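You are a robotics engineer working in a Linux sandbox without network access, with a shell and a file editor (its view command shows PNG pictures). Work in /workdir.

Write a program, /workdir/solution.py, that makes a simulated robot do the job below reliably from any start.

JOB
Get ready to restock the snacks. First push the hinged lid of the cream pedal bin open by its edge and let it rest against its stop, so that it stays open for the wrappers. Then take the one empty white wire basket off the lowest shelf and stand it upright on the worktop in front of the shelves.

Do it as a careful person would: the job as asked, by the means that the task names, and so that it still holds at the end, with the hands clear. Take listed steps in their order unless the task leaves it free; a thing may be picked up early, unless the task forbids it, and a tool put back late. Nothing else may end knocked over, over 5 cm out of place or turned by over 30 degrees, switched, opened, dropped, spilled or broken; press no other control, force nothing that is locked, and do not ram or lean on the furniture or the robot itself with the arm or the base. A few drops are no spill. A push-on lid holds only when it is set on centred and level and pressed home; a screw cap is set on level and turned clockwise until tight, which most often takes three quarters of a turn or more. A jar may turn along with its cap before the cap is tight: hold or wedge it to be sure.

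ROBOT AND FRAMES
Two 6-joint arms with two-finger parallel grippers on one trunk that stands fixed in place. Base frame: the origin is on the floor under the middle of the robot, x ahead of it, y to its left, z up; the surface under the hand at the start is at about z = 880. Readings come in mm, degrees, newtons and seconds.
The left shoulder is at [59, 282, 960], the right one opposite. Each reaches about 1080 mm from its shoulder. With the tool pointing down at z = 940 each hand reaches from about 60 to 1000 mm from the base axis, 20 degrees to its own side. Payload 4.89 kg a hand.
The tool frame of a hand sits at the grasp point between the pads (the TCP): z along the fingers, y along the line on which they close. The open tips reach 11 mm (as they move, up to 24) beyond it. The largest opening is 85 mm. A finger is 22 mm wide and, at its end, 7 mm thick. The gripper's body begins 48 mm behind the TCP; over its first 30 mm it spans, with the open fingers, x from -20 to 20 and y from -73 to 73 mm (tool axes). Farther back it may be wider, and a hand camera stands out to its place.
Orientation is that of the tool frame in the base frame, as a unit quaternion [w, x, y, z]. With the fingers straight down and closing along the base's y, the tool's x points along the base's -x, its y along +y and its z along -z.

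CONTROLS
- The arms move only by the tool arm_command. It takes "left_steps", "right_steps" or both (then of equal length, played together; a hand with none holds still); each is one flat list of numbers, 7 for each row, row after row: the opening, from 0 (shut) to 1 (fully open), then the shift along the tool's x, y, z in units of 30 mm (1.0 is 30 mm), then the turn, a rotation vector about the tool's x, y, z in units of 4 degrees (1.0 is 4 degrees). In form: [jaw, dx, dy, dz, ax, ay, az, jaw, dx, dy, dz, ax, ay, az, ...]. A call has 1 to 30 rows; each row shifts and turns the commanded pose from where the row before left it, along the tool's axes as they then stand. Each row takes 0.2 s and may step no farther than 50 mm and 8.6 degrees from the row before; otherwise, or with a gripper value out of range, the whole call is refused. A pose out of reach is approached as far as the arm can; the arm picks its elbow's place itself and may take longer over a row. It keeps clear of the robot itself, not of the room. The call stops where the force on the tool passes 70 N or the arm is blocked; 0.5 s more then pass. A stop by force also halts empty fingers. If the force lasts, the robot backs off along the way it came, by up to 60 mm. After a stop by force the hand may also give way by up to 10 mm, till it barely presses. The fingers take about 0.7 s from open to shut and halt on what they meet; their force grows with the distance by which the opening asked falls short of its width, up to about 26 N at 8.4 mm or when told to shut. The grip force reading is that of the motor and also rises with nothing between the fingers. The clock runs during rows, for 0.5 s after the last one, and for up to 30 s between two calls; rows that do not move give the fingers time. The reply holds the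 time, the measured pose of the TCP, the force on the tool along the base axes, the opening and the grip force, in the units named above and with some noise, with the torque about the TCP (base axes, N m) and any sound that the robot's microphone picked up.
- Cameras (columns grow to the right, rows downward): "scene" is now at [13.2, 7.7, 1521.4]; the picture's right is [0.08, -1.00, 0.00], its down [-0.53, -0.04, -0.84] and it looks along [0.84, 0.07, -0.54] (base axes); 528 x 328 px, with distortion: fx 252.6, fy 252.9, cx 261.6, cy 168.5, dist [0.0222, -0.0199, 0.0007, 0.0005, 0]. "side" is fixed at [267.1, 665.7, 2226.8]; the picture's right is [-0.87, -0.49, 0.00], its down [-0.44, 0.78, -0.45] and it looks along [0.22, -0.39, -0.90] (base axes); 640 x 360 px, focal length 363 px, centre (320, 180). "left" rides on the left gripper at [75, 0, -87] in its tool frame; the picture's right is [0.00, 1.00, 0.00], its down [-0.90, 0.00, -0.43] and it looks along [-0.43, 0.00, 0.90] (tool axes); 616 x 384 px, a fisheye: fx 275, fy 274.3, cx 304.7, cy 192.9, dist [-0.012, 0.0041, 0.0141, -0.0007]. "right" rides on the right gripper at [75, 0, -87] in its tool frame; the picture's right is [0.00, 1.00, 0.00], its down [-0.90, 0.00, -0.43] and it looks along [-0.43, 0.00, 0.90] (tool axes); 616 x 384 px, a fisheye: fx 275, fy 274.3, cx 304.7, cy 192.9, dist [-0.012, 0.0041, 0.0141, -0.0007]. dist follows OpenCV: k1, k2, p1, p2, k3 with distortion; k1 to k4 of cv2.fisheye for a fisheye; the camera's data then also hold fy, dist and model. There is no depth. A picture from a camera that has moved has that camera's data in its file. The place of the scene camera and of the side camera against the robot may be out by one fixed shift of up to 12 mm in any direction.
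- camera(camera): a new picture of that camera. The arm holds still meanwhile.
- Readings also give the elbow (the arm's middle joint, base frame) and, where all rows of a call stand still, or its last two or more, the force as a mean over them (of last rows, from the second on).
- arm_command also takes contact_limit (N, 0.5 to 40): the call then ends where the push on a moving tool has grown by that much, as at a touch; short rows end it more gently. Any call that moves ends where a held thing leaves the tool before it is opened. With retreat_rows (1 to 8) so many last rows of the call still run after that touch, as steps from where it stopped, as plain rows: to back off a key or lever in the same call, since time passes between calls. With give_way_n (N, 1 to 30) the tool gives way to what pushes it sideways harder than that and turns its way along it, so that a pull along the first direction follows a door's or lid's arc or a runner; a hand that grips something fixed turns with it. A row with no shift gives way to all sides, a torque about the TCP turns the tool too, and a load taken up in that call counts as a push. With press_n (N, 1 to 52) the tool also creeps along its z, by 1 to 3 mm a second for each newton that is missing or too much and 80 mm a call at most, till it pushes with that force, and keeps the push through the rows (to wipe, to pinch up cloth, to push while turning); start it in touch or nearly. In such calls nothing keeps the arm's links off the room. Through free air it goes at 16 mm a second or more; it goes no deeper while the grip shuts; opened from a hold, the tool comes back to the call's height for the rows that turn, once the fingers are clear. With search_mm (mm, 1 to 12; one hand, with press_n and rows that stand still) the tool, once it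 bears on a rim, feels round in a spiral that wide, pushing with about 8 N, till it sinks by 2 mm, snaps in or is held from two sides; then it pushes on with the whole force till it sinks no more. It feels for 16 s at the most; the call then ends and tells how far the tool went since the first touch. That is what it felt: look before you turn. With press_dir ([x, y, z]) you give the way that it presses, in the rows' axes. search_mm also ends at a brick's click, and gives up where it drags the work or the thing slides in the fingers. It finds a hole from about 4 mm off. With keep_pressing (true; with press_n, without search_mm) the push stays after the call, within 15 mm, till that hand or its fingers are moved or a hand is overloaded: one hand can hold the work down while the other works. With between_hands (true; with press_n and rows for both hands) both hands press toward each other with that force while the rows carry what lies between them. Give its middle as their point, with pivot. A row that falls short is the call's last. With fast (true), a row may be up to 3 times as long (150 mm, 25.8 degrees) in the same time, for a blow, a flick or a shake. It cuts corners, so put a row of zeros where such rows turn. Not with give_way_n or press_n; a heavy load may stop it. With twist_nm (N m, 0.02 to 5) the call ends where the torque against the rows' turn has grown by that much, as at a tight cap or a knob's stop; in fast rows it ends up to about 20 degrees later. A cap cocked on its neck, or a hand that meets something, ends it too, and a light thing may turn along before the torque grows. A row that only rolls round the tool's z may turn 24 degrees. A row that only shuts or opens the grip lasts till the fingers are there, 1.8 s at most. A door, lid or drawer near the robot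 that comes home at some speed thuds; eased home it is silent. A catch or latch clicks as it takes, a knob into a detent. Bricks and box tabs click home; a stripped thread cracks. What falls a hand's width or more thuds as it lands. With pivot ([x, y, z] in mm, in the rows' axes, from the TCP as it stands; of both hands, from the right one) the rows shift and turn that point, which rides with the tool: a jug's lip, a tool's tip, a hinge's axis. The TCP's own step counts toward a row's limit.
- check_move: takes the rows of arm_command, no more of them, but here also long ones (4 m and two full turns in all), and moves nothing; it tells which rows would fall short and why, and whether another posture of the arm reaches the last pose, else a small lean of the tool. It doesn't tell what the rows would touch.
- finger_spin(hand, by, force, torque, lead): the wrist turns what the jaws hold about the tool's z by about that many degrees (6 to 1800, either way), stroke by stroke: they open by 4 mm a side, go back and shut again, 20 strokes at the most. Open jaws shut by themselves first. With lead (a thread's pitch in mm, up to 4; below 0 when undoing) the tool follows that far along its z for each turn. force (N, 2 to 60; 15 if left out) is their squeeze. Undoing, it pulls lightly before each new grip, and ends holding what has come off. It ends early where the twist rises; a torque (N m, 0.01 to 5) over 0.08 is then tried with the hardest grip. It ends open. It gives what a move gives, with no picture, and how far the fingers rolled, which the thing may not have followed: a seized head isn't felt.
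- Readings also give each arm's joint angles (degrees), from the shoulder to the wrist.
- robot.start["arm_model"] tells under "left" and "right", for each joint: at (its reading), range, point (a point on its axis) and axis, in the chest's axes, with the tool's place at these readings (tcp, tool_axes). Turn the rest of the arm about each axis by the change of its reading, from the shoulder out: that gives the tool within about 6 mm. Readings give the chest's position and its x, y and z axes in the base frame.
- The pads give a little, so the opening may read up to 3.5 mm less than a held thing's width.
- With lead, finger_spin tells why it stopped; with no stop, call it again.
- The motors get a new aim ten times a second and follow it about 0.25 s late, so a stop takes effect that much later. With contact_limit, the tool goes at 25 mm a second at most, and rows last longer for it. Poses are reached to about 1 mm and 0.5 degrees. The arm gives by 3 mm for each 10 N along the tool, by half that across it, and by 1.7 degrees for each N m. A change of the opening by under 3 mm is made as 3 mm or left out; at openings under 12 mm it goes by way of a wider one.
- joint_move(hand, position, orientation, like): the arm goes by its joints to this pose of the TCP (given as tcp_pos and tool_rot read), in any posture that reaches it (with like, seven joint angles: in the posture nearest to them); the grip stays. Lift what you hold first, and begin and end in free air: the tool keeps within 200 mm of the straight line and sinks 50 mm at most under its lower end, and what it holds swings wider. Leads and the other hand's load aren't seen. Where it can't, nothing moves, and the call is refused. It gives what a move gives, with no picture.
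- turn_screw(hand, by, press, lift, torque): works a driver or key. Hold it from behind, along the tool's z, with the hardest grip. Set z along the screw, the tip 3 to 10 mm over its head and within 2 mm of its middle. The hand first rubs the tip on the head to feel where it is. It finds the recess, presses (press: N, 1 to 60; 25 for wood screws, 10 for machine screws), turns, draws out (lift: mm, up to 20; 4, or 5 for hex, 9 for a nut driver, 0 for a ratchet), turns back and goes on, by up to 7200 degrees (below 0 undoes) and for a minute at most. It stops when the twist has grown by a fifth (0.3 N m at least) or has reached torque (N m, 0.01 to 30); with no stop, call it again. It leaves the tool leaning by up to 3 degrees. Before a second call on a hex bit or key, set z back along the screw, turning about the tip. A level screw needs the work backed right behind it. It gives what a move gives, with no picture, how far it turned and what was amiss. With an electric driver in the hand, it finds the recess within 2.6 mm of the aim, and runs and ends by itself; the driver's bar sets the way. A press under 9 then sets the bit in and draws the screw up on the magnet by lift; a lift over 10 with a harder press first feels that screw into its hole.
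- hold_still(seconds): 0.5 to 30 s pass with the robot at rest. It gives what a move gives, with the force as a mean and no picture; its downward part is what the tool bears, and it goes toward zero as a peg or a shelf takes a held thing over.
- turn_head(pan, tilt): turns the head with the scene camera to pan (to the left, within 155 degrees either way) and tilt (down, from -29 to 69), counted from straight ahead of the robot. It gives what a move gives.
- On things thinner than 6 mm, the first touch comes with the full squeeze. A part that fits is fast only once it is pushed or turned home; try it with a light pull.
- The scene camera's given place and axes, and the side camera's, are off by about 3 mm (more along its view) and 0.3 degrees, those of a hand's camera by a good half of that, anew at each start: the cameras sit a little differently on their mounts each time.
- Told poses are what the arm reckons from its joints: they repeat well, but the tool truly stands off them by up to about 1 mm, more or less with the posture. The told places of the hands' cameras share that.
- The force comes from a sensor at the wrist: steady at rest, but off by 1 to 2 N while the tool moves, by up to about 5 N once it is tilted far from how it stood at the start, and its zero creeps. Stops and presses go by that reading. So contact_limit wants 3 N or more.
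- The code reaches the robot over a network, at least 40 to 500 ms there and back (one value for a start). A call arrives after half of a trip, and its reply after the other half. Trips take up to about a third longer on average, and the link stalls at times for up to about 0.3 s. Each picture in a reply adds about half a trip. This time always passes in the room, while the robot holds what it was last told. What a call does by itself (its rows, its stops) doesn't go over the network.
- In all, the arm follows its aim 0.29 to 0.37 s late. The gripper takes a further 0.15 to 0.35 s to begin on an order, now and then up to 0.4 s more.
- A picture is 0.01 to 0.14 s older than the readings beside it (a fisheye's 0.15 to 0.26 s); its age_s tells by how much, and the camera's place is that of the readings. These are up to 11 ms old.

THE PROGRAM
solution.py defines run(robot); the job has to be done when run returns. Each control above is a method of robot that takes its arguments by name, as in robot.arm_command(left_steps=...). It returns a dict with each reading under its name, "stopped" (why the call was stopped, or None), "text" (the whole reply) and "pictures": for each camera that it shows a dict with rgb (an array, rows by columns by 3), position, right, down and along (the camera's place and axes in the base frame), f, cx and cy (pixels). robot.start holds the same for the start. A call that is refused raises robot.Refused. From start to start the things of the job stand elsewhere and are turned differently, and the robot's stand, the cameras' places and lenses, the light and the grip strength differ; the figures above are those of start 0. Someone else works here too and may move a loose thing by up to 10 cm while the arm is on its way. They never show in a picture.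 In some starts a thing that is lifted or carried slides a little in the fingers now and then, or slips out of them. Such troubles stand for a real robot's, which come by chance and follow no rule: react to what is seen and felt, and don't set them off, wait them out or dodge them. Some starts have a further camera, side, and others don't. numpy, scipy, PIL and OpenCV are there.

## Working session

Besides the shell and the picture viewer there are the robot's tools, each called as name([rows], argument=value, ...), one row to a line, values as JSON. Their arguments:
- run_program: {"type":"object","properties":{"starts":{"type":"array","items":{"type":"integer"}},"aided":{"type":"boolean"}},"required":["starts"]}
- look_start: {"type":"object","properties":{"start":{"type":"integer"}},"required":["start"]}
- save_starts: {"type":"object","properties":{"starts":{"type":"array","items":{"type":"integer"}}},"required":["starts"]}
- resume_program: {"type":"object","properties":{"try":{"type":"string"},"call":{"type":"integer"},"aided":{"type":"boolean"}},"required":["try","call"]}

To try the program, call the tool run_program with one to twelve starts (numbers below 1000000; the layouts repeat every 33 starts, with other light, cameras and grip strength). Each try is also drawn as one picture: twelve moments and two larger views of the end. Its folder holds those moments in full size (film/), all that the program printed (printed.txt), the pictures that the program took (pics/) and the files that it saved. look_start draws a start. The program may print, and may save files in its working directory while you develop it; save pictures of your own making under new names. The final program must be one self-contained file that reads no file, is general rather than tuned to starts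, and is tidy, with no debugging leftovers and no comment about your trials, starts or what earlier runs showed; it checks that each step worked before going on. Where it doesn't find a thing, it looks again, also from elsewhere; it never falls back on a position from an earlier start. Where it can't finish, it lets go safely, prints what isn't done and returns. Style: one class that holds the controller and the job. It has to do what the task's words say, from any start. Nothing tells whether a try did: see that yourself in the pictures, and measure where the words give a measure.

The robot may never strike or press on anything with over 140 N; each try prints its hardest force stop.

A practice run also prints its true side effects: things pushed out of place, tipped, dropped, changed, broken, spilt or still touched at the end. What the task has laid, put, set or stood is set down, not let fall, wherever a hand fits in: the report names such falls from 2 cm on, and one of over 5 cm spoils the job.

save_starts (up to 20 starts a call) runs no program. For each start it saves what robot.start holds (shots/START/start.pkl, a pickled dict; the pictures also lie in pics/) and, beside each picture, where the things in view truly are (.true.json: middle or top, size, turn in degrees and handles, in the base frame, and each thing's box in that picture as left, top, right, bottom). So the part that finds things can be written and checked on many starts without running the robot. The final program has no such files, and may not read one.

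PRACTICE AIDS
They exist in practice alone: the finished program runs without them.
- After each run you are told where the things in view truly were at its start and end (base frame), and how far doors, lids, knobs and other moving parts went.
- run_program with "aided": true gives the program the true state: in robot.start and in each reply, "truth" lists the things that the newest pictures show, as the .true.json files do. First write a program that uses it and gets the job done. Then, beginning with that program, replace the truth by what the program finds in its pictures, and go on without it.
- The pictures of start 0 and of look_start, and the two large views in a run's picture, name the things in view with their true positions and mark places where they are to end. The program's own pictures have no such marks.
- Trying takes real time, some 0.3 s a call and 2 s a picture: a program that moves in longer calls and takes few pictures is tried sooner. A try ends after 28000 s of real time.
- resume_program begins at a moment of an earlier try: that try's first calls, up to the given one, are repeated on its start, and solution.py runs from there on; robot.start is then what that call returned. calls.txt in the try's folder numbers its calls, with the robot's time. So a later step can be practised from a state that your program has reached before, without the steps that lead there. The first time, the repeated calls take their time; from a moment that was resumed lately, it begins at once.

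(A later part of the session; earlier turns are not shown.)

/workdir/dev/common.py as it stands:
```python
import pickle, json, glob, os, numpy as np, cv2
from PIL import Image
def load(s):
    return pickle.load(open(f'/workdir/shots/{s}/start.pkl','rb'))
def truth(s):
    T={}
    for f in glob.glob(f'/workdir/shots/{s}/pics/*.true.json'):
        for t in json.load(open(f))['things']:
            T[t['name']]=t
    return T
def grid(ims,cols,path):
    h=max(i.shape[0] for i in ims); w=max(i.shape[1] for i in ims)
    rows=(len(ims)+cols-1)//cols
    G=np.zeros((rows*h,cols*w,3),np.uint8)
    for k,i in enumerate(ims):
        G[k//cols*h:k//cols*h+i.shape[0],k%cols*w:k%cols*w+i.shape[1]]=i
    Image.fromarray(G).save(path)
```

View /workdir/dev/a.png

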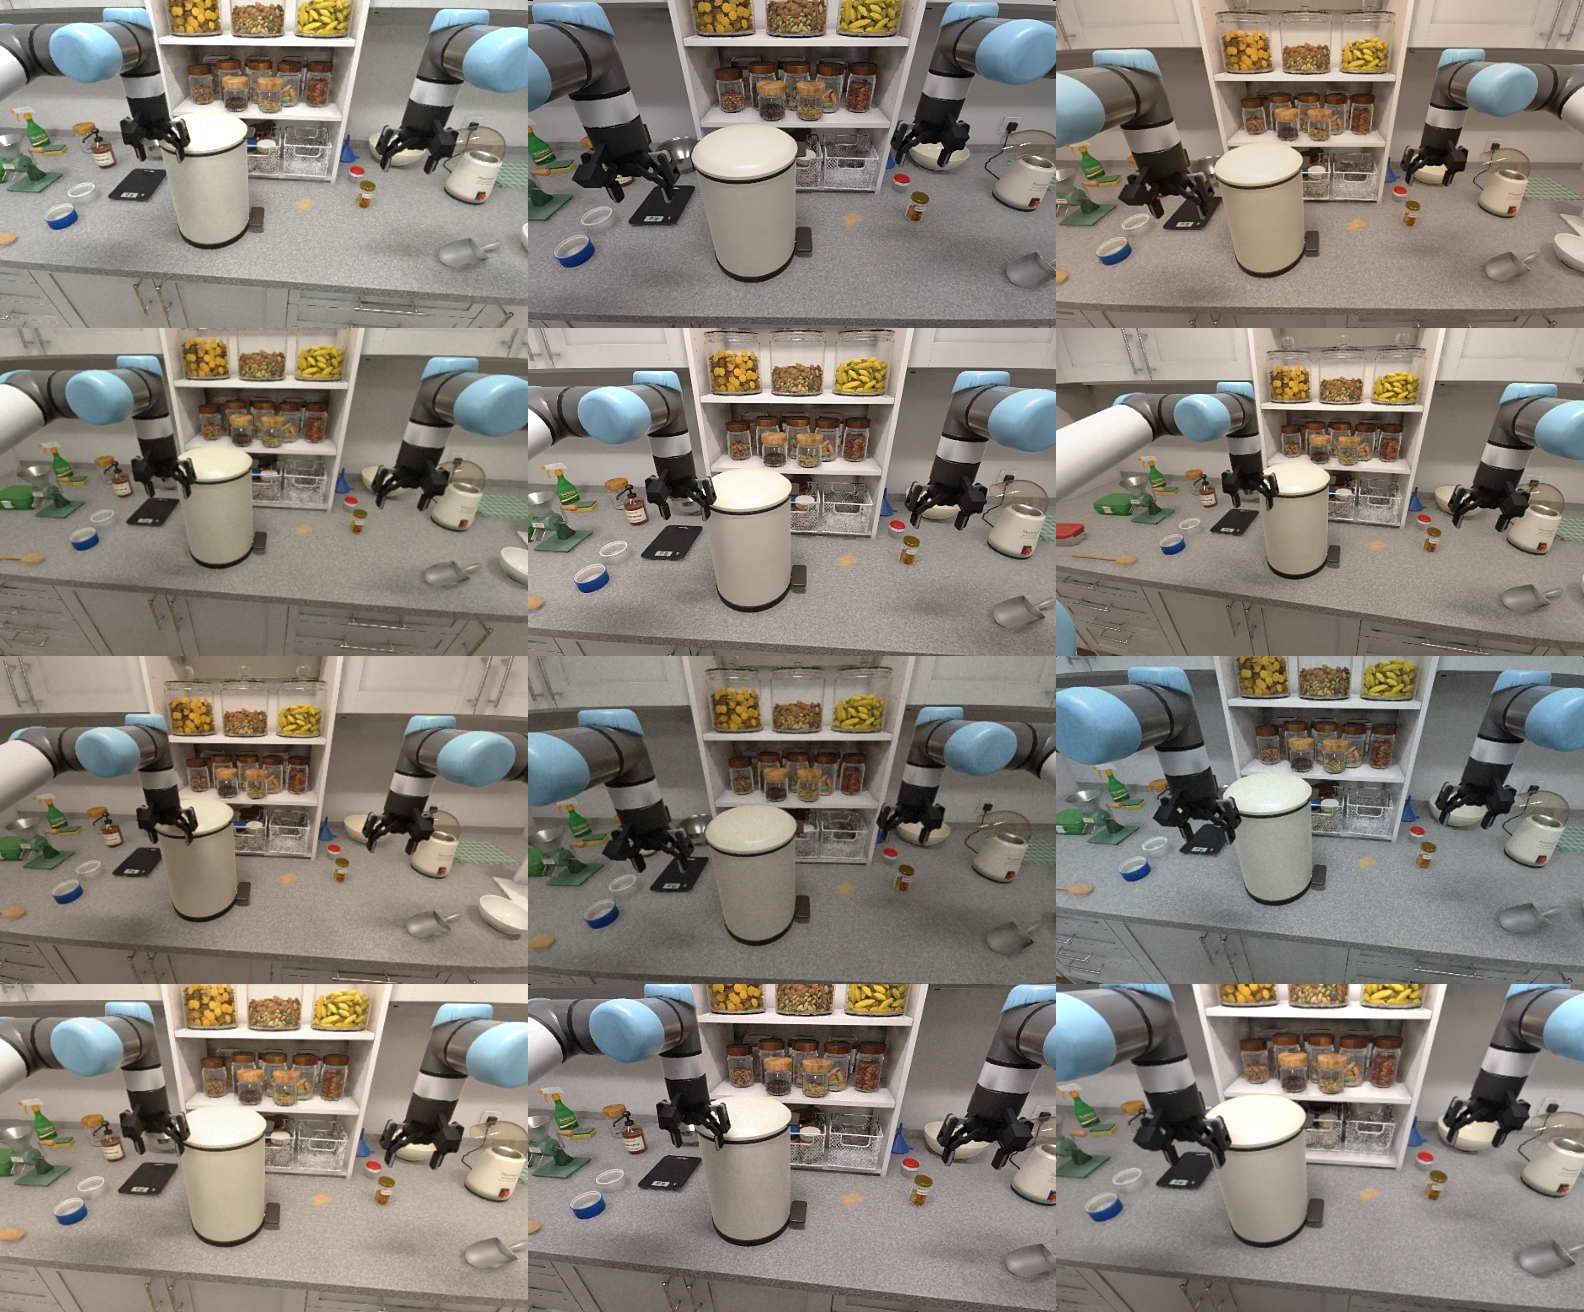

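View /workdir/dev/b.png

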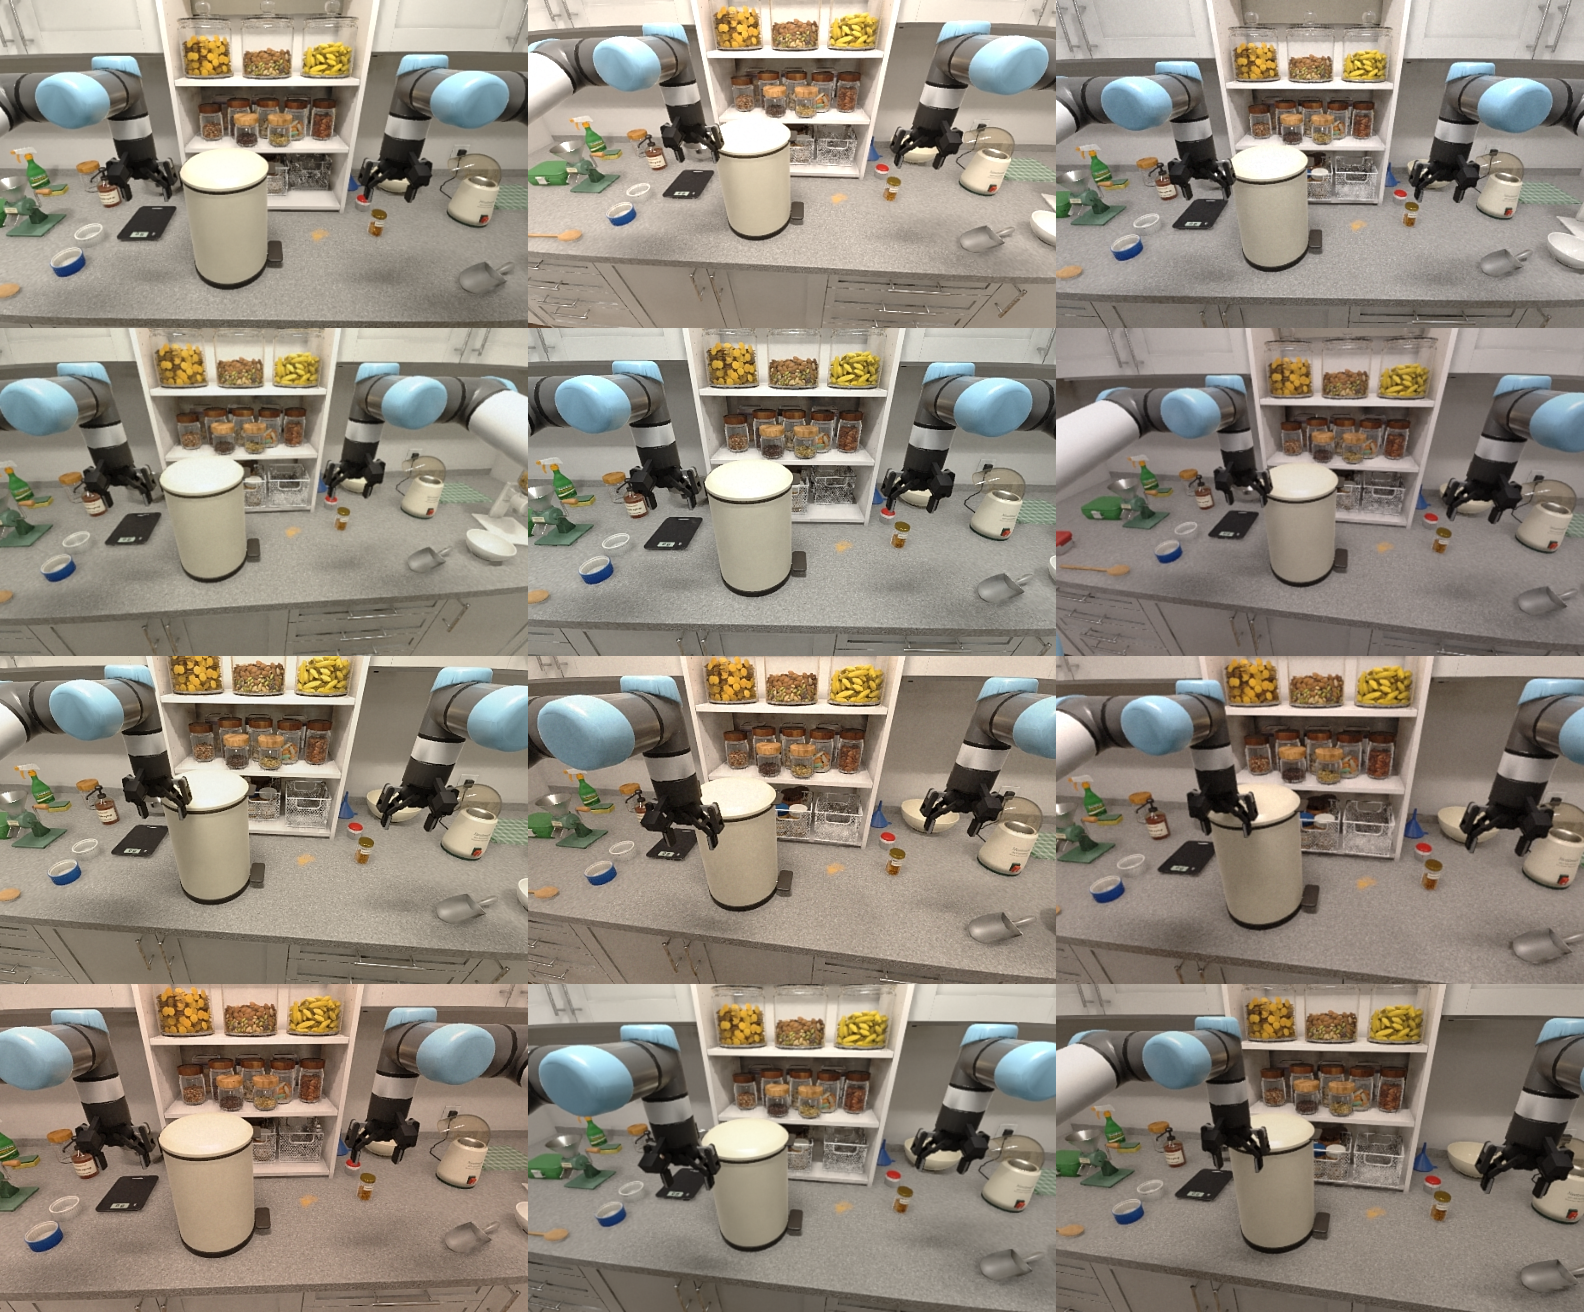

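look_start(start=12)

```text
time_s: 0.0
left_tcp_pos: [512.8, 281.8, 1229.7]
left_tool_rot: [0.001, 0.0, 1.0, 0.0]
left_wrist_force: [0.0, 0.0, 0.0]
left_torque: [0.0, 0.0, 0.0]
left_opening: 85.1
left_grip_force: 0.1
left_joint angles: [0.5, -3.8, 0.0, 80.9, 77.1, 90.0, 0.5]
left_elbow: [32.0, 412.9, 1384.0]
right_tcp_pos: [513.1, -281.9, 1229.7]
right_tool_rot: [0.001, 0.0, 1.0, 0.0]
right_wrist_force: [0.0, 0.0, 0.0]
right_torque: [0.0, 0.0, 0.0]
right_opening: 85.1
right_grip_force: 0.0
right_joint angles: [0.5, -3.8, 0.0, 80.9, 77.2, 90.0, 0.5]
right_elbow: [32.0, -413.0, 1384.1]
chest position: [-0.2, 0.1, 960.1]
chest axes: [[1.0, 0.0, 0.0], [0.0, 1.0, 0.0], [0.0, 0.0, 1.0]]
head pan, tilt: [0.4, 25.7]
pictures: runs/003_start12/pics/000_scene.png, runs/003_start12/pics/000_right.png, runs/003_start12/pics/000_left.png, runs/003_start12/pics/000_side.png
```

```bash
cd /workdir/dev; cat > t3.py <<'E'
from common import *
ims=[np.array(Image.open(f'/workdir/runs/003_start12/pics/000_{c}.png').convert('RGB')) for c in ['scene','side','left','right']]
grid(ims,2,'a.png')
ims=[]
for s in [0,1,12,16,18,22,25,26,19]:
    p=load(s)['pictures']['scene']; T=json.load(open(f'/workdir/shots/{s}/pics/000_scene.true.json'))['things']
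    b=[t for t in T if t['name']=='fruit snack basket'][0]['box']
    cx,cy=(b[0]+b[2])//2,(b[1]+b[3])//2
    c=p['rgb'][cy-55:cy+55,cx-70:cx+50]
    ims.append(cv2.resize(c,None,fx=4,fy=4,interpolation=cv2.INTER_CUBIC))
grid(ims,3,'b.png')
for s in range(33):
    T=truth(s);b=T['fruit snack basket'];n=T['pedal bin']['centre']
    print(s,n[:2],np.array(b['centre'])-[n[0],n[1],0],b['yaw'],b['foot_top_z'],b['tilt'], list(T))
E
python3 t3.py
```

```text
0 [660.0, 220.0] [ 348. -333.  995.] -93.0 [920.0, 1070.0] 0 ['pedal bin lid', 'fruit snack basket', 'pedal bin', 'jar lid', 'pedal', 'popping corn jar']
1 [560.0, 120.0] [ 342. -333.  993.] -93.0 [914.0, 1071.0] 2 ['pedal bin lid', 'fruit snack basket', 'worktop in front of the shelves', 'jar lid', 'pedal bin', 'popping corn jar', 'pedal', 'chopped peanut jar', 'wooden jar lid', 'almond jar']
2 [610.0, 170.0] [ 338. -333.  993.] -93.0 [914.0, 1071.0] 2 ['pedal bin lid', 'fruit snack basket', 'worktop in front of the shelves', 'jar lid', 'pedal bin', 'popping corn jar', 'pedal']
3 [710.0, 220.0] [ 359. -333.  995.] -93.0 [920.0, 1070.0] 0 ['pedal bin lid', 'fruit snack basket', 'worktop in front of the shelves', 'pedal bin', 'pedal', 'jar lid']
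4 [660.0, 170.0] [ 337. -333.  993.] -93.0 [914.0, 1071.0] 2 ['pedal bin lid', 'fruit snack basket', 'pedal bin', 'jar lid', 'pedal', 'popping corn jar']
5 [710.0, 220.0] [ 340. -334.  993.] -93.0 [914.0, 1071.0] 2 ['pedal bin lid', 'fruit snack basket', 'worktop in front of the shelves', 'pedal bin', 'pedal', 'jar lid']
6 [660.0, 270.0] [ 350. -333.  995.] -93.0 [920.0, 1070.0] 0 ['pedal bin lid', 'fruit snack basket', 'pedal bin', 'pedal', 'jar lid', 'popping corn jar', 'flour scoop']
7 [560.0, 120.0] [ 359. -333.  995.] -93.0 [920.0, 1070.0] 0 ['pedal bin lid', 'fruit snack basket', 'worktop in front of the shelves', 'jar lid', 'pedal bin', 'popping corn jar', 'pedal', 'chopped peanut jar', 'wooden jar lid', 'almond jar']
8 [610.0, 220.0] [ 349. -333.  995.] -93.0 [920.0, 1070.0] 0 ['pedal bin lid', 'fruit snack basket', 'worktop in front of the shelves', 'jar lid', 'pedal bin', 'popping corn jar', 'pedal']
9 [660.0, 170.0] [ 354. -333.  995.] -93.0 [920.0, 1070.0] 0 ['pedal bin lid', 'fruit snack basket', 'worktop in front of the shelves', 'pedal bin', 'jar lid', 'pedal', 'popping corn jar']
10 [660.0, 220.0] [ 348. -333.  995.] -93.0 [920.0, 1070.0] 0 ['pedal bin lid', 'fruit snack basket', 'pedal bin', 'jar lid', 'pedal', 'popping corn jar']
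11 [560.0, 220.0] [ 414. -333.  995.] -93.0 [920.0, 1070.0] 0 ['pedal bin lid', 'fruit snack basket', 'worktop in front of the shelves', 'jar lid', 'pedal bin', 'popping corn jar', 'pedal']
12 [660.0, 120.0] [ 502. -334.  995.] -90.0 [920.0, 1070.0] 0 ['pedal bin lid', 'fruit snack basket', 'worktop in front of the shelves', 'pedal bin', 'jar lid', 'pedal', 'kitchen scale tare button', 'popping corn jar']
13 [660.0, 170.0] [ 424. -333.  995.] -93.0 [920.0, 1070.0] 0 ['pedal bin lid', 'fruit snack basket', 'worktop in front of the shelves', 'pedal bin', 'jar lid', 'pedal', 'popping corn jar']
14 [710.0, 170.0] [ 349. -333.  995.] -93.0 [920.0, 1070.0] 0 ['pedal bin lid', 'fruit snack basket', 'pedal bin', 'jar lid']
15 [660.0, 120.0] [ 355. -333.  995.] -93.0 [920.0, 1070.0] 0 ['pedal bin lid', 'fruit snack basket', 'pedal bin', 'jar lid', 'pedal', 'kitchen scale tare button', 'popping corn jar']
16 [660.0, 120.0] [ 479. -317.  995.] 96.0 [920.0, 1070.0] 0 ['pedal bin lid', 'fruit snack basket', 'worktop in front of the shelves', 'pedal bin', 'jar lid', 'pedal', 'kitchen scale tare button', 'popping corn jar']
17 [660.0, 170.0] [ 413. -333.  995.] -93.0 [920.0, 1070.0] 0 ['pedal bin lid', 'fruit snack basket', 'worktop in front of the shelves', 'pedal bin', 'jar lid', 'pedal', 'popping corn jar']
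18 [660.0, 220.0] [ 388. -338.  995.] 90.0 [920.0, 1070.0] 0 ['pedal bin lid', 'fruit snack basket', 'pedal bin', 'jar lid', 'pedal', 'popping corn jar']
19 [610.0, 270.0] [ 344. -333.  993.] -92.0 [915.0, 1071.0] 2 ['pedal bin lid', 'fruit snack basket', 'worktop in front of the shelves', 'jar lid', 'pedal bin', 'popping corn jar', 'pedal', 'flour scoop']
20 [660.0, 270.0] [ 337. -333.  993.] -93.0 [914.0, 1071.0] 2 ['pedal bin lid', 'fruit snack basket', 'pedal bin', 'pedal', 'jar lid', 'popping corn jar', 'flour scoop']
21 [660.0, 120.0] [ 429. -333.  995.] -93.0 [920.0, 1070.0] 0 ['pedal bin lid', 'fruit snack basket', 'pedal bin', 'jar lid', 'pedal', 'kitchen scale tare button', 'popping corn jar']
22 [610.0, 220.0] [ 408. -339.  995.] -92.0 [920.0, 1070.0] 0 ['pedal bin lid', 'fruit snack basket', 'worktop in front of the shelves', 'jar lid', 'pedal bin', 'popping corn jar', 'pedal']
23 [710.0, 270.0] [ 339. -333.  993.] -93.0 [914.0, 1071.0] 2 ['pedal bin lid', 'fruit snack basket', 'pedal bin', 'pedal', 'jar lid', 'flour scoop']
24 [660.0, 220.0] [ 344. -333.  993.] -93.0 [915.0, 1071.0] 2 ['pedal bin lid', 'fruit snack basket', 'worktop in front of the shelves', 'pedal bin', 'jar lid', 'pedal', 'popping corn jar']
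25 [610.0, 70.0] [ 444. -333.  995.] -93.0 [920.0, 1070.0] 0 ['pedal bin lid', 'fruit snack basket', 'worktop in front of the shelves', 'pedal bin', 'pedal', 'jar lid', 'kitchen scale tare button', 'popping corn jar']
26 [610.0, 220.0] [ 386. -337.  995.] 90.0 [920.0, 1070.0] 0 ['pedal bin lid', 'fruit snack basket', 'worktop in front of the shelves', 'jar lid', 'pedal bin', 'popping corn jar', 'pedal']
27 [660.0, 220.0] [ 415. -333.  995.] -93.0 [920.0, 1070.0] 0 ['pedal bin lid', 'fruit snack basket', 'pedal bin', 'jar lid', 'pedal', 'popping corn jar']
28 [610.0, 220.0] [ 353. -333.  995.] -93.0 [920.0, 1070.0] 0 ['pedal bin lid', 'fruit snack basket', 'worktop in front of the shelves', 'jar lid', 'pedal bin', 'popping corn jar', 'pedal']
29 [660.0, 170.0] [ 350. -333.  995.] -93.0 [920.0, 1070.0] 0 ['pedal bin lid', 'fruit snack basket', 'worktop in front of the shelves', 'pedal bin', 'jar lid', 'pedal', 'popping corn jar']
30 [560.0, 120.0] [ 417. -333.  995.] -93.0 [920.0, 1070.0] 0 ['pedal bin lid', 'fruit snack basket', 'worktop in front of the shelves', 'jar lid', 'pedal bin', 'popping corn jar', 'pedal', 'chopped peanut jar', 'wooden jar lid', 'almond jar']
31 [660.0, 170.0] [ 350. -333.  995.] -93.0 [920.0, 1070.0] 0 ['pedal bin lid', 'fruit snack basket', 'pedal bin', 'jar lid', 'pedal', 'popping corn jar']
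32 [610.0, 170.0] [ 417. -333.  995.] -93.0 [920.0, 1070.0] 0 ['pedal bin lid', 'fruit snack basket', 'worktop in front of the shelves', 'jar lid', 'pedal bin', 'popping corn jar', 'pedal']
```

View /workdir/dev/a.png

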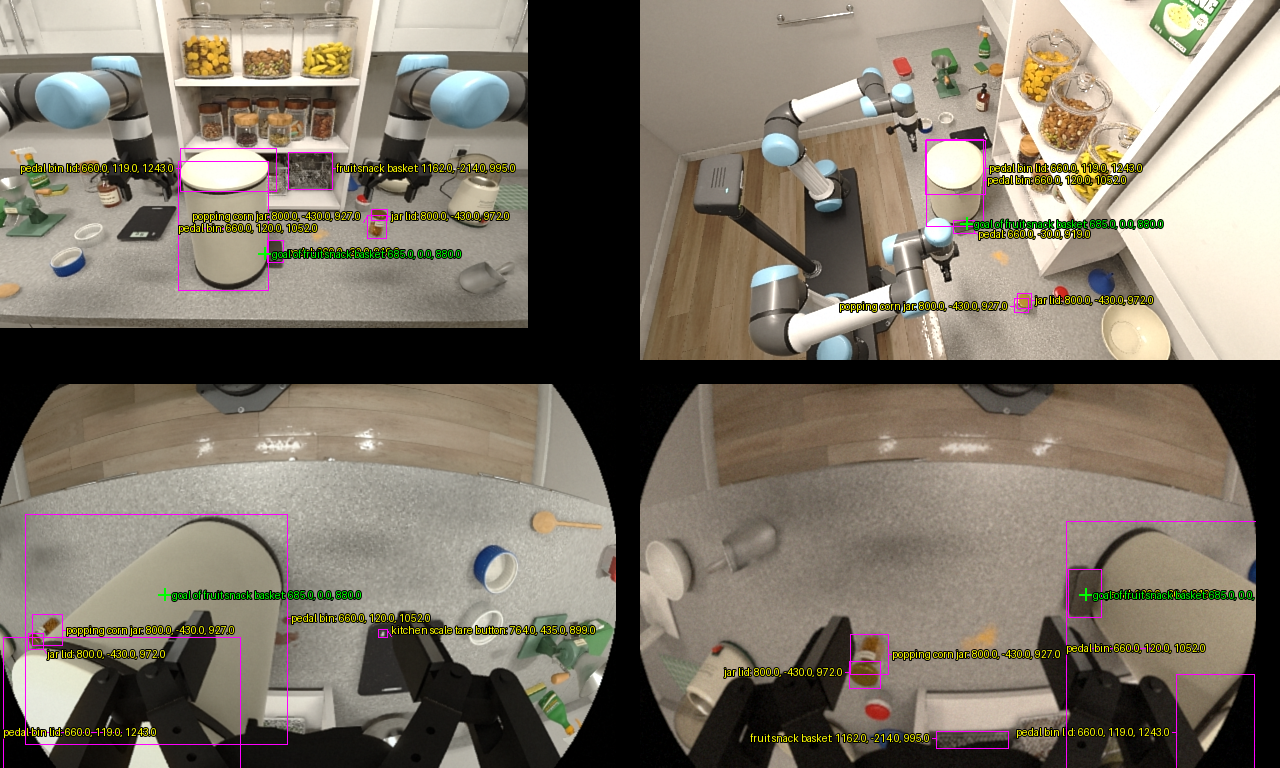

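View /workdir/dev/b.png

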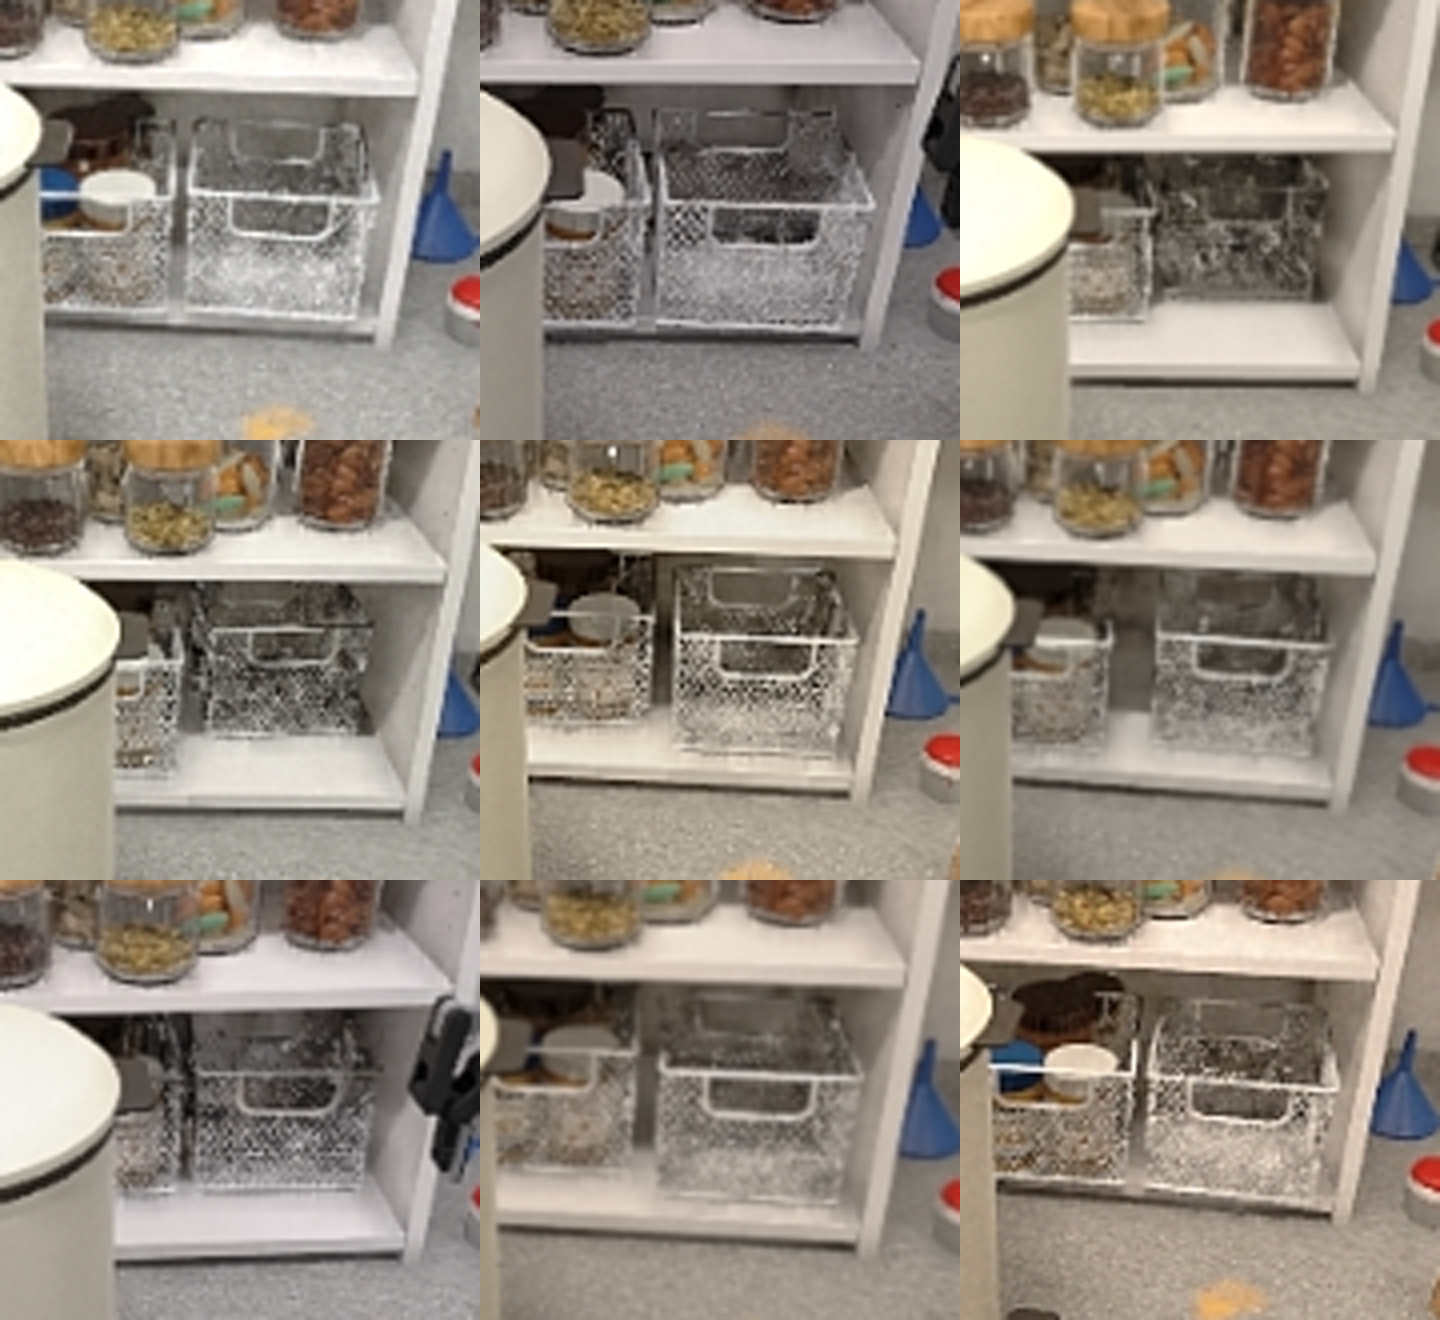

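```bash
cd /workdir/dev; cat >> common.py <<'E'
def project(p,P):
    P=np.asarray(P,float); d=P-np.asarray(p['position'])
    x=d@np.asarray(p['right']);y=d@np.asarray(p['down']);z=d@np.asarray(p['along'])
    k=p.get('dist'); m=p.get('model')
    if m=='fisheye':
        r=np.hypot(x,y)+1e-9;t=np.arctan2(r,z);t2=t*t
        s=t*(1+t2*(k[0]+t2*(k[1]+t2*(k[2]+t2*k[3]))))/r;u,v=x*s,y*s
    else:
        u,v=x/z,y/z
        if k is not None:
            r2=u*u+v*v;g=1+r2*(k[0]+r2*(k[1]+r2*k[4]))
            u,v=u*g+2*k[2]*u*v+k[3]*(r2+2*u*u),v*g+k[2]*(r2+2*v*v)+2*k[3]*u*v
    return np.stack([p['cx']+p['f']*u,p['cy']+p.get('fy',p['f'])*v],-1)
def ortho(p,O,U,V,us,vs):
    P=np.asarray(O,float)+us[None,:,None]*np.asarray(U,float)+vs[:,None,None]*np.asarray(V,float)
    uv=project(p,P).astype(np.float32)
    return cv2.remap(p['rgb'],uv[...,0],uv[...,1],cv2.INTER_CUBIC)
def loadpic(path):
    p=json.load(open(path.replace('.png','.json')));p['rgb']=np.array(Image.open(path).convert('RGB'));return p
E
cat > t4.py <<'E'
from common import *
# average ortho views on the plane x = bx+X over all starts, from both fixed cameras
ims=[]
for X in (250,265):
  for cam in ('scene','side'):
    acc=[]
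    for s in range(33):
        st=load(s);b=truth(s)['pedal bin']['centre']
        acc.append(ortho(st['pictures'][cam],[b[0]+X,b[1],0],[0,-1,0],[0,0,1],np.arange(-250,550,1.),np.arange(1500,850,-1.)))
    im=np.median(acc,0).astype(np.uint8)
    for z in range(900,1500,50):
        cv2.line(im,(0,1500-z),(15,1500-z),(255,0,0));cv2.line(im,(760,1500-z),(800,1500-z),(255,0,0));cv2.putText(im,str(z),(16,1500-z+4),0,.4,(255,0,0))
    for y in range(-200,550,50):
        cv2.line(im,(y+250,640),(y+250,650),(255,0,0));cv2.putText(im,str(-y),(y+240,635),0,.4,(255,0,0))
    ims.append(im)
grid(ims,2,'a.png')
E
python3 t4.py
```

```text
(no output)
```

View /workdir/dev/a.png

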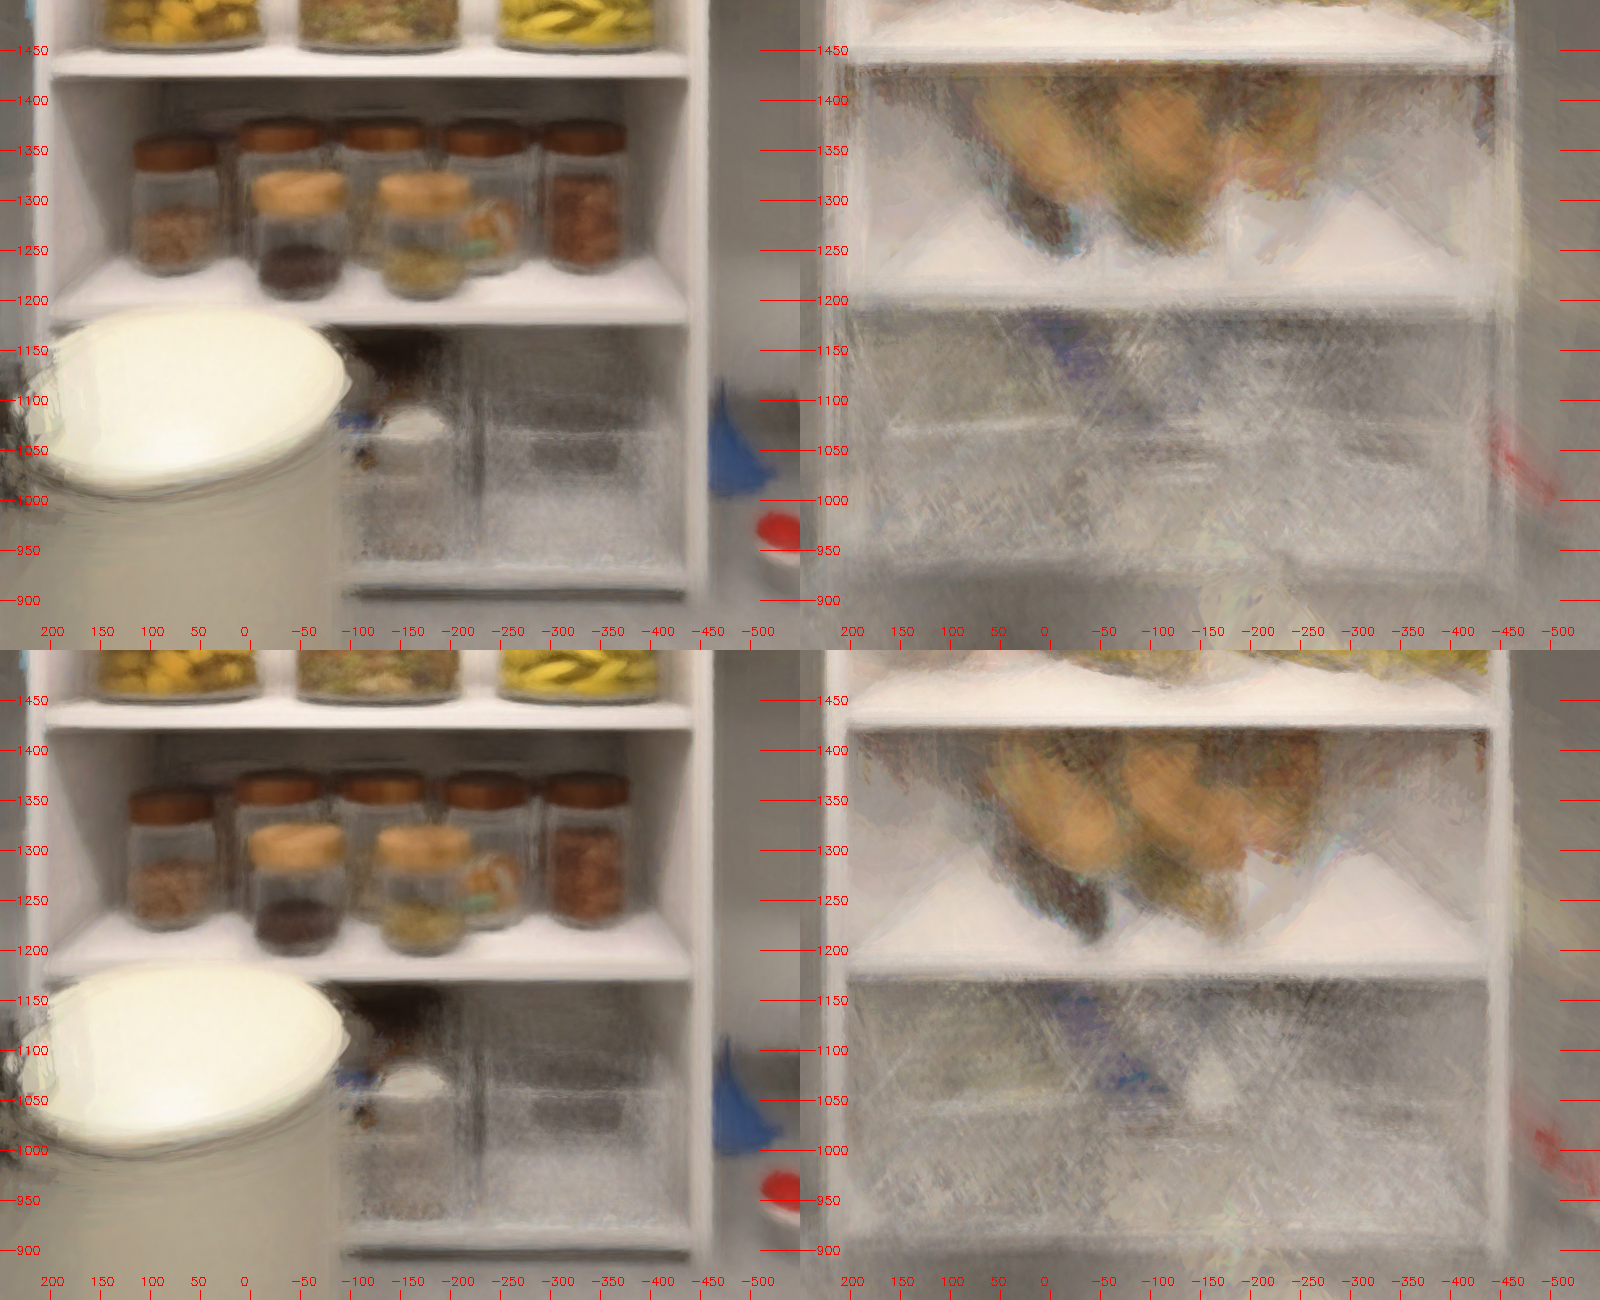

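```bash
cd /workdir/dev; cat > kin.py <<'E'
from common import *
from scipy.spatial.transform import Rotation as Rot
class Arm:
    def __init__(s,st,hand):
        m=st['arm_model'][hand];s.idx=[0,1,3,4,5,6]
        c=np.array(st['chest position'])
        s.at=np.array(m['at'])[s.idx];s.rng=np.array(m['range'])[s.idx]
        s.pt=np.array(m['point'])[s.idx]+c;s.ax=np.array(m['axis'])[s.idx]
        s.ax/=np.linalg.norm(s.ax,axis=1)[:,None]
        s.tcp=np.array(m['tcp'])+c;s.R=Rot.from_matrix(np.array(m['tool_axes']).T).as_matrix()
    def fk(s,q):
        R=np.eye(3);t=np.zeros(3);pts=[];axs=[]
        for i in range(6):
            pts.append(R@s.pt[i]+t);axs.append(R@s.ax[i])
            Ri=Rot.from_rotvec(s.ax[i]*np.radians(q[i]-s.at[i])).as_matrix()
            t=t+R@(s.pt[i]-Ri@s.pt[i]);R=R@Ri
        return R@s.tcp+t,R@s.R,np.array(pts),np.array(axs)
    def ik(s,p,R,q=None,n=60):
        q=np.array(s.at if q is None else q,float)
        for _ in range(n):
            pp,RR,pts,axs=s.fk(q)
            e=np.r_[p-pp,200*Rot.from_matrix(R@RR.T).as_rotvec()]
            if np.linalg.norm(e)<.05:break
            J=np.r_[np.cross(axs,pp-pts).T,200*axs.T]
            dq=np.degrees(J.T@np.linalg.solve(J@J.T+25*np.eye(6),e))
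            dq*=min(1,15/np.abs(dq).max());q=np.clip(q+dq,s.rng[:,0],s.rng[:,1])
        return q,np.linalg.norm(e)
def tool(head,dip,roll):
    """heading (deg from +x toward +y), dip below level, roll about tool z (0: camera under the hand)"""
    D=np.array([[-1,0,0],[0,1,0],[0,0,-1.]])
    return Rot.from_euler('z',head,degrees=True).as_matrix()@Rot.from_euler('y',dip-90,degrees=True).as_matrix()@D@Rot.from_euler('z',roll,degrees=True).as_matrix()
if __name__=='__main__':
    np.set_printoptions(precision=0,suppress=True,linewidth=200)
    A=Arm(load(0),'right')
    print(tool(0,0,0),tool(0,0,90))
    for p in [(1070,-214,1068),(1047,-206,1068),(977,-108,1068),(807,-209,1068),(955,-59,1068),(500,-213,1028),(650,-63,1028)]:
        for dip in (0,10,20,30,45,60,90):
            q,e=A.ik(np.array(p,float),tool(0,dip,90));print(p,dip,q,round(e,1),A.fk(q)[2][2:].tolist() if 0 else A.fk(q)[2][3])
E
python3 kin.py
```

```text
[[-0.  0.  1.]
 [ 0.  1.  0.]
 [-1.  0. -0.]] [[-0.  0.  1.]
 [ 1.  0.  0.]
 [-0.  1. -0.]]
(1070, -214, 1068) 0 [  5.  74.  33. 196.  95.  90.] 0.0 [ 840. -340.  968.]
(1070, -214, 1068) 10 [  5.  68.  38. 186.  95.  91.] 0.0 [ 826. -342. 1012.]
(1070, -214, 1068) 20 [  5.  64.  39. 173.  95.  92.] 0.0 [ 820. -344. 1057.]
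(1070, -214, 1068) 30 [  5.  63.  35. 158.  94.  93.] 0.0 [ 822. -345. 1102.]
(1070, -214, 1068) 45 [  5.  68.  15. 128.  93.  93.] 0.0 [ 839. -347. 1169.]
(1070, -214, 1068) 60 [ 5. 77.  2. 90. 92. 94.] 64.7 [ 857. -349. 1125.]
(1070, -214, 1068) 90 [ -2. 112.   2. -66.  76.  81.] 743.4 [ 812. -438.  641.]
(1047, -206, 1068) 0 [  6.  69.  42. 201.  96.  90.] 0.0 [ 818. -332.  968.]
(1047, -206, 1068) 10 [  6.  64.  46. 190.  96.  91.] 0.0 [ 805. -334. 1012.]
(1047, -206, 1068) 20 [  6.  60.  47. 177.  96.  92.] 0.0 [ 799. -336. 1057.]
(1047, -206, 1068) 30 [  6.  58.  44. 162.  95.  93.] 0.0 [ 800. -337. 1102.]
(1047, -206, 1068) 45 [  6.  61.  30. 135.  94.  94.] 0.0 [ 818. -339. 1169.]
(1047, -206, 1068) 60 [  5.  69.   2. 100.  93.  95.] 243.8 [ 823. -343. 1240.]
(1047, -206, 1068) 90 [ -1. 112.   2. -66.  77.  84.] 734.9 [ 812. -426.  641.]
(977, -108, 1068) 0 [ 14.  64.  53. 207. 104.  90.] 0.0 [ 767. -231.  968.]
(977, -108, 1068) 10 [ 14.  59.  57. 195. 104.  93.] 0.0 [ 753. -235. 1012.]
(977, -108, 1068) 20 [ 14.  55.  57. 182. 103.  95.] 0.0 [ 747. -240. 1057.]
(977, -108, 1068) 30 [ 14.  52.  55. 167. 102.  97.] 0.0 [ 748. -243. 1103.]
(977, -108, 1068) 45 [ 13.  52.  45. 142.  99.  99.] 0.0 [ 765. -248. 1169.]
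(977, -108, 1068) 60 [ 12.  61.  21. 111.  96. 101.] 0.0 [ 798. -251. 1228.]
(977, -108, 1068) 90 [  6. 112.   2. -66.  79.  96.] 719.3 [ 807. -332.  641.]
(807, -209, 1068) 0 [  9.  42.  99. 231.  99.  90.] 0.0 [ 584. -335.  968.]
(807, -209, 1068) 10 [  8.  37. 101. 218.  98.  91.] 0.0 [ 570. -337. 1012.]
(807, -209, 1068) 20 [  8.  31. 101. 202.  98.  93.] 0.0 [ 564. -340. 1057.]
(807, -209, 1068) 30 [  8.  28.  99. 186.  97.  94.] 0.0 [ 565. -342. 1103.]
(807, -209, 1068) 45 [  8.  25.  92. 162.  95.  95.] 0.0 [ 582. -344. 1169.]
(807, -209, 1068) 60 [  7.  26.  81. 137.  93.  96.] 0.0 [ 615. -345. 1228.]
(807, -209, 1068) 90 [ 6. 40. 46. 86. 90. 96.] 0.0 [ 720. -345. 1310.]
(955, -59, 1068) 0 [ 19.  64.  52. 207. 109.  90.] 0.0 [ 754. -179.  968.]
(955, -59, 1068) 10 [ 19.  59.  56. 195. 108.  93.] 0.0 [ 740. -185. 1012.]
(955, -59, 1068) 20 [ 18.  55.  57. 181. 107.  96.] 0.0 [ 733. -191. 1057.]
(955, -59, 1068) 30 [ 18.  52.  55. 166. 105.  99.] 0.0 [ 735. -196. 1103.]
(955, -59, 1068) 45 [ 17.  52.  45. 141. 102. 102.] 0.0 [ 752. -202. 1170.]
(955, -59, 1068) 60 [ 16.  60.  22. 111.  98. 104.] 0.0 [ 785. -205. 1229.]
(955, -59, 1068) 90 [  9. 112.   2. -66.  80.  99.] 717.9 [ 801. -291.  641.]
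(500, -213, 1028) 0 [ 18.  32. 144. 266. 108.  90.] 0.0 [ 298. -333.  928.]
(500, -213, 1028) 10 [ 18.  22. 146. 247. 108.  93.] 0.0 [ 284. -339.  972.]
(500, -213, 1028) 20 [ 17.  10. 147. 226. 106.  96.] 0.0 [ 277. -345. 1017.]
(500, -213, 1028) 30 [ 16.   0. 145. 204. 104.  98.] 0.0 [ 277. -349. 1063.]
(500, -213, 1028) 45 [ 14.  -8. 138. 174. 100. 100.] 0.0 [ 291. -354. 1130.]
(500, -213, 1028) 60 [ 12. -10. 129. 148.  96. 101.] 0.0 [ 321. -356. 1188.]
(500, -213, 1028) 90 [  9.  -1. 108. 107.  90.  99.] 0.0 [ 422. -354. 1270.]
(650, -63, 1028) 0 [ 30.  43. 108. 241. 120.  90.] 0.0 [ 472. -173.  928.]
(650, -63, 1028) 10 [ 30.  36. 111. 226. 119.  96.] 0.0 [ 458. -183.  972.]
(650, -63, 1028) 20 [ 29.  30. 112. 210. 117. 101.] 0.0 [ 451. -193. 1018.]
(650, -63, 1028) 30 [ 28.  25. 111. 193. 114. 105.] 0.0 [ 452. -201. 1065.]
(650, -63, 1028) 45 [ 26.  19. 106. 168. 108. 109.] 0.0 [ 469. -210. 1132.]
(650, -63, 1028) 60 [ 24.  18.  98. 144. 102. 111.] 0.0 [ 500. -215. 1191.]
(650, -63, 1028) 90 [ 20.  27.  74. 100.  90. 110.] 0.0 [ 599. -216. 1270.]
```

```bash
cd /workdir; cat > dev/base.py <<'E'
import numpy as np, cv2
from scipy.spatial.transform import Rotation as Rot
np.set_printoptions(precision=1,suppress=True,linewidth=200)
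def tool(head,dip,roll):
    D=np.diag([-1.,1,-1])
    return Rot.from_euler('ZY',[head,dip-90],degrees=True).as_matrix()@D@Rot.from_euler('z',roll,degrees=True).as_matrix()
class B:
    def __init__(s,robot):
        s.r=robot;s.st=robot.start;s.jaw={'left':1.,'right':1.}
        s.T={}
        s.note(s.st)
    def note(s,st):
        for t in st.get('truth',[]) or []: s.T[t['name']]=t
    def pose(s,h='right'):
        w,x,y,z=s.st[h+'_tool_rot'];return np.array(s.st[h+'_tcp_pos']),Rot.from_quat([x,y,z,w]).as_matrix()
    def rows(s,way,h,jaw,step,turn):
        p,R=s.pose(h);rows=[]
        for q,Q in way:
            q=p if q is None else np.array(q,float);Q=R if Q is None else Q
            rv=Rot.from_matrix(R.T@Q).as_rotvec()
            n=int(max(1,np.ceil(np.linalg.norm(q-p)/step),np.ceil(np.degrees(np.linalg.norm(rv))/turn)))
            d=(q-p)/n;dR=Rot.from_rotvec(rv/n).as_matrix()
            for i in range(n):
                rows.append([jaw,*(R.T@d/30),*(np.degrees(rv/n)/4)]);R=R@dR
            p=q
        return rows
    def go(s,way,h='right',jaw=None,step=40,turn=8,wait=0,tag='',**kw):
        if jaw is not None:s.jaw[h]=jaw
        rows=s.rows(way,h,s.jaw[h],step,turn)+[[s.jaw[h],0,0,0,0,0,0]]*wait
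        for i in range(0,len(rows),30):
            s.st=s.r.arm_command(**{h+'_steps':[float(v) for r in rows[i:i+30] for v in r]},**kw);s.note(s.st)
            if s.st['stopped']:break
        s.show(tag,h);return s.st['stopped']
    def show(s,tag,h='right'):
        print(tag,h,'t',s.st['time_s'],'p',s.st[h+'_tcp_pos'],'F',s.st[h+'_wrist_force'],'M',s.st[h+'_torque'],'open',s.st[h+'_opening'],s.st[h+'_grip_force'],'q',s.st[h+'_joint angles'],s.st['stopped'],list(s.st.get('pictures',{})))
    def pic(s,c='right'):
        st=s.r.camera(camera=c);s.note(st);return st['pictures'][c]
    def tr(s,n):
        t=s.T[n];print('   TRUE',n,{k:v for k,v in t.items() if k in('centre','yaw','tilt','now','foot_top_z','handles')})
E
cat dev/base.py - > solution.py <<'E'
def run(robot):
    b=B(robot);print(robot.start.keys())
    c=np.array(b.T['pedal bin']['centre']);c[2]=0
    b.go([((380,480,1260),None)],'left')
    print(b.st['text'])
    b.pic('scene')
    b.go([(c+(-100,-330,1230),tool(50,20,0))]);b.pic()
    b.go([(c+(-70,-200,1200),tool(50,0,0))]);b.pic()
    b.go([(c+(0,-190,1260),tool(70,20,0))]);b.pic()
    b.go([(c+(0,-200,1310),tool(70,50,0))]);b.pic()
    b.go([(c+(0,-330,1200),tool(0,45,0))]);b.pic()
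    b.go([(c+(80,-330,1130),tool(0,35,0))]);b.pic()
    b.go([(c+(160,-330,1100),tool(0,35,0))]);b.pic()
    b.go([(c+(80,-330,1100),tool(0,25,-90))]);b.pic()
    b.go([(c+(160,-330,1080),tool(0,20,-90))]);b.pic()
    b.go([(c+(100,-330,1120),tool(0,20,-170))]);b.pic()
    b.go([(c+(200,-330,1100),tool(0,20,-170))]);b.pic()
    b.pic('scene');print(b.r.camera(camera='right').keys())
E
```

```text
(no output)
```

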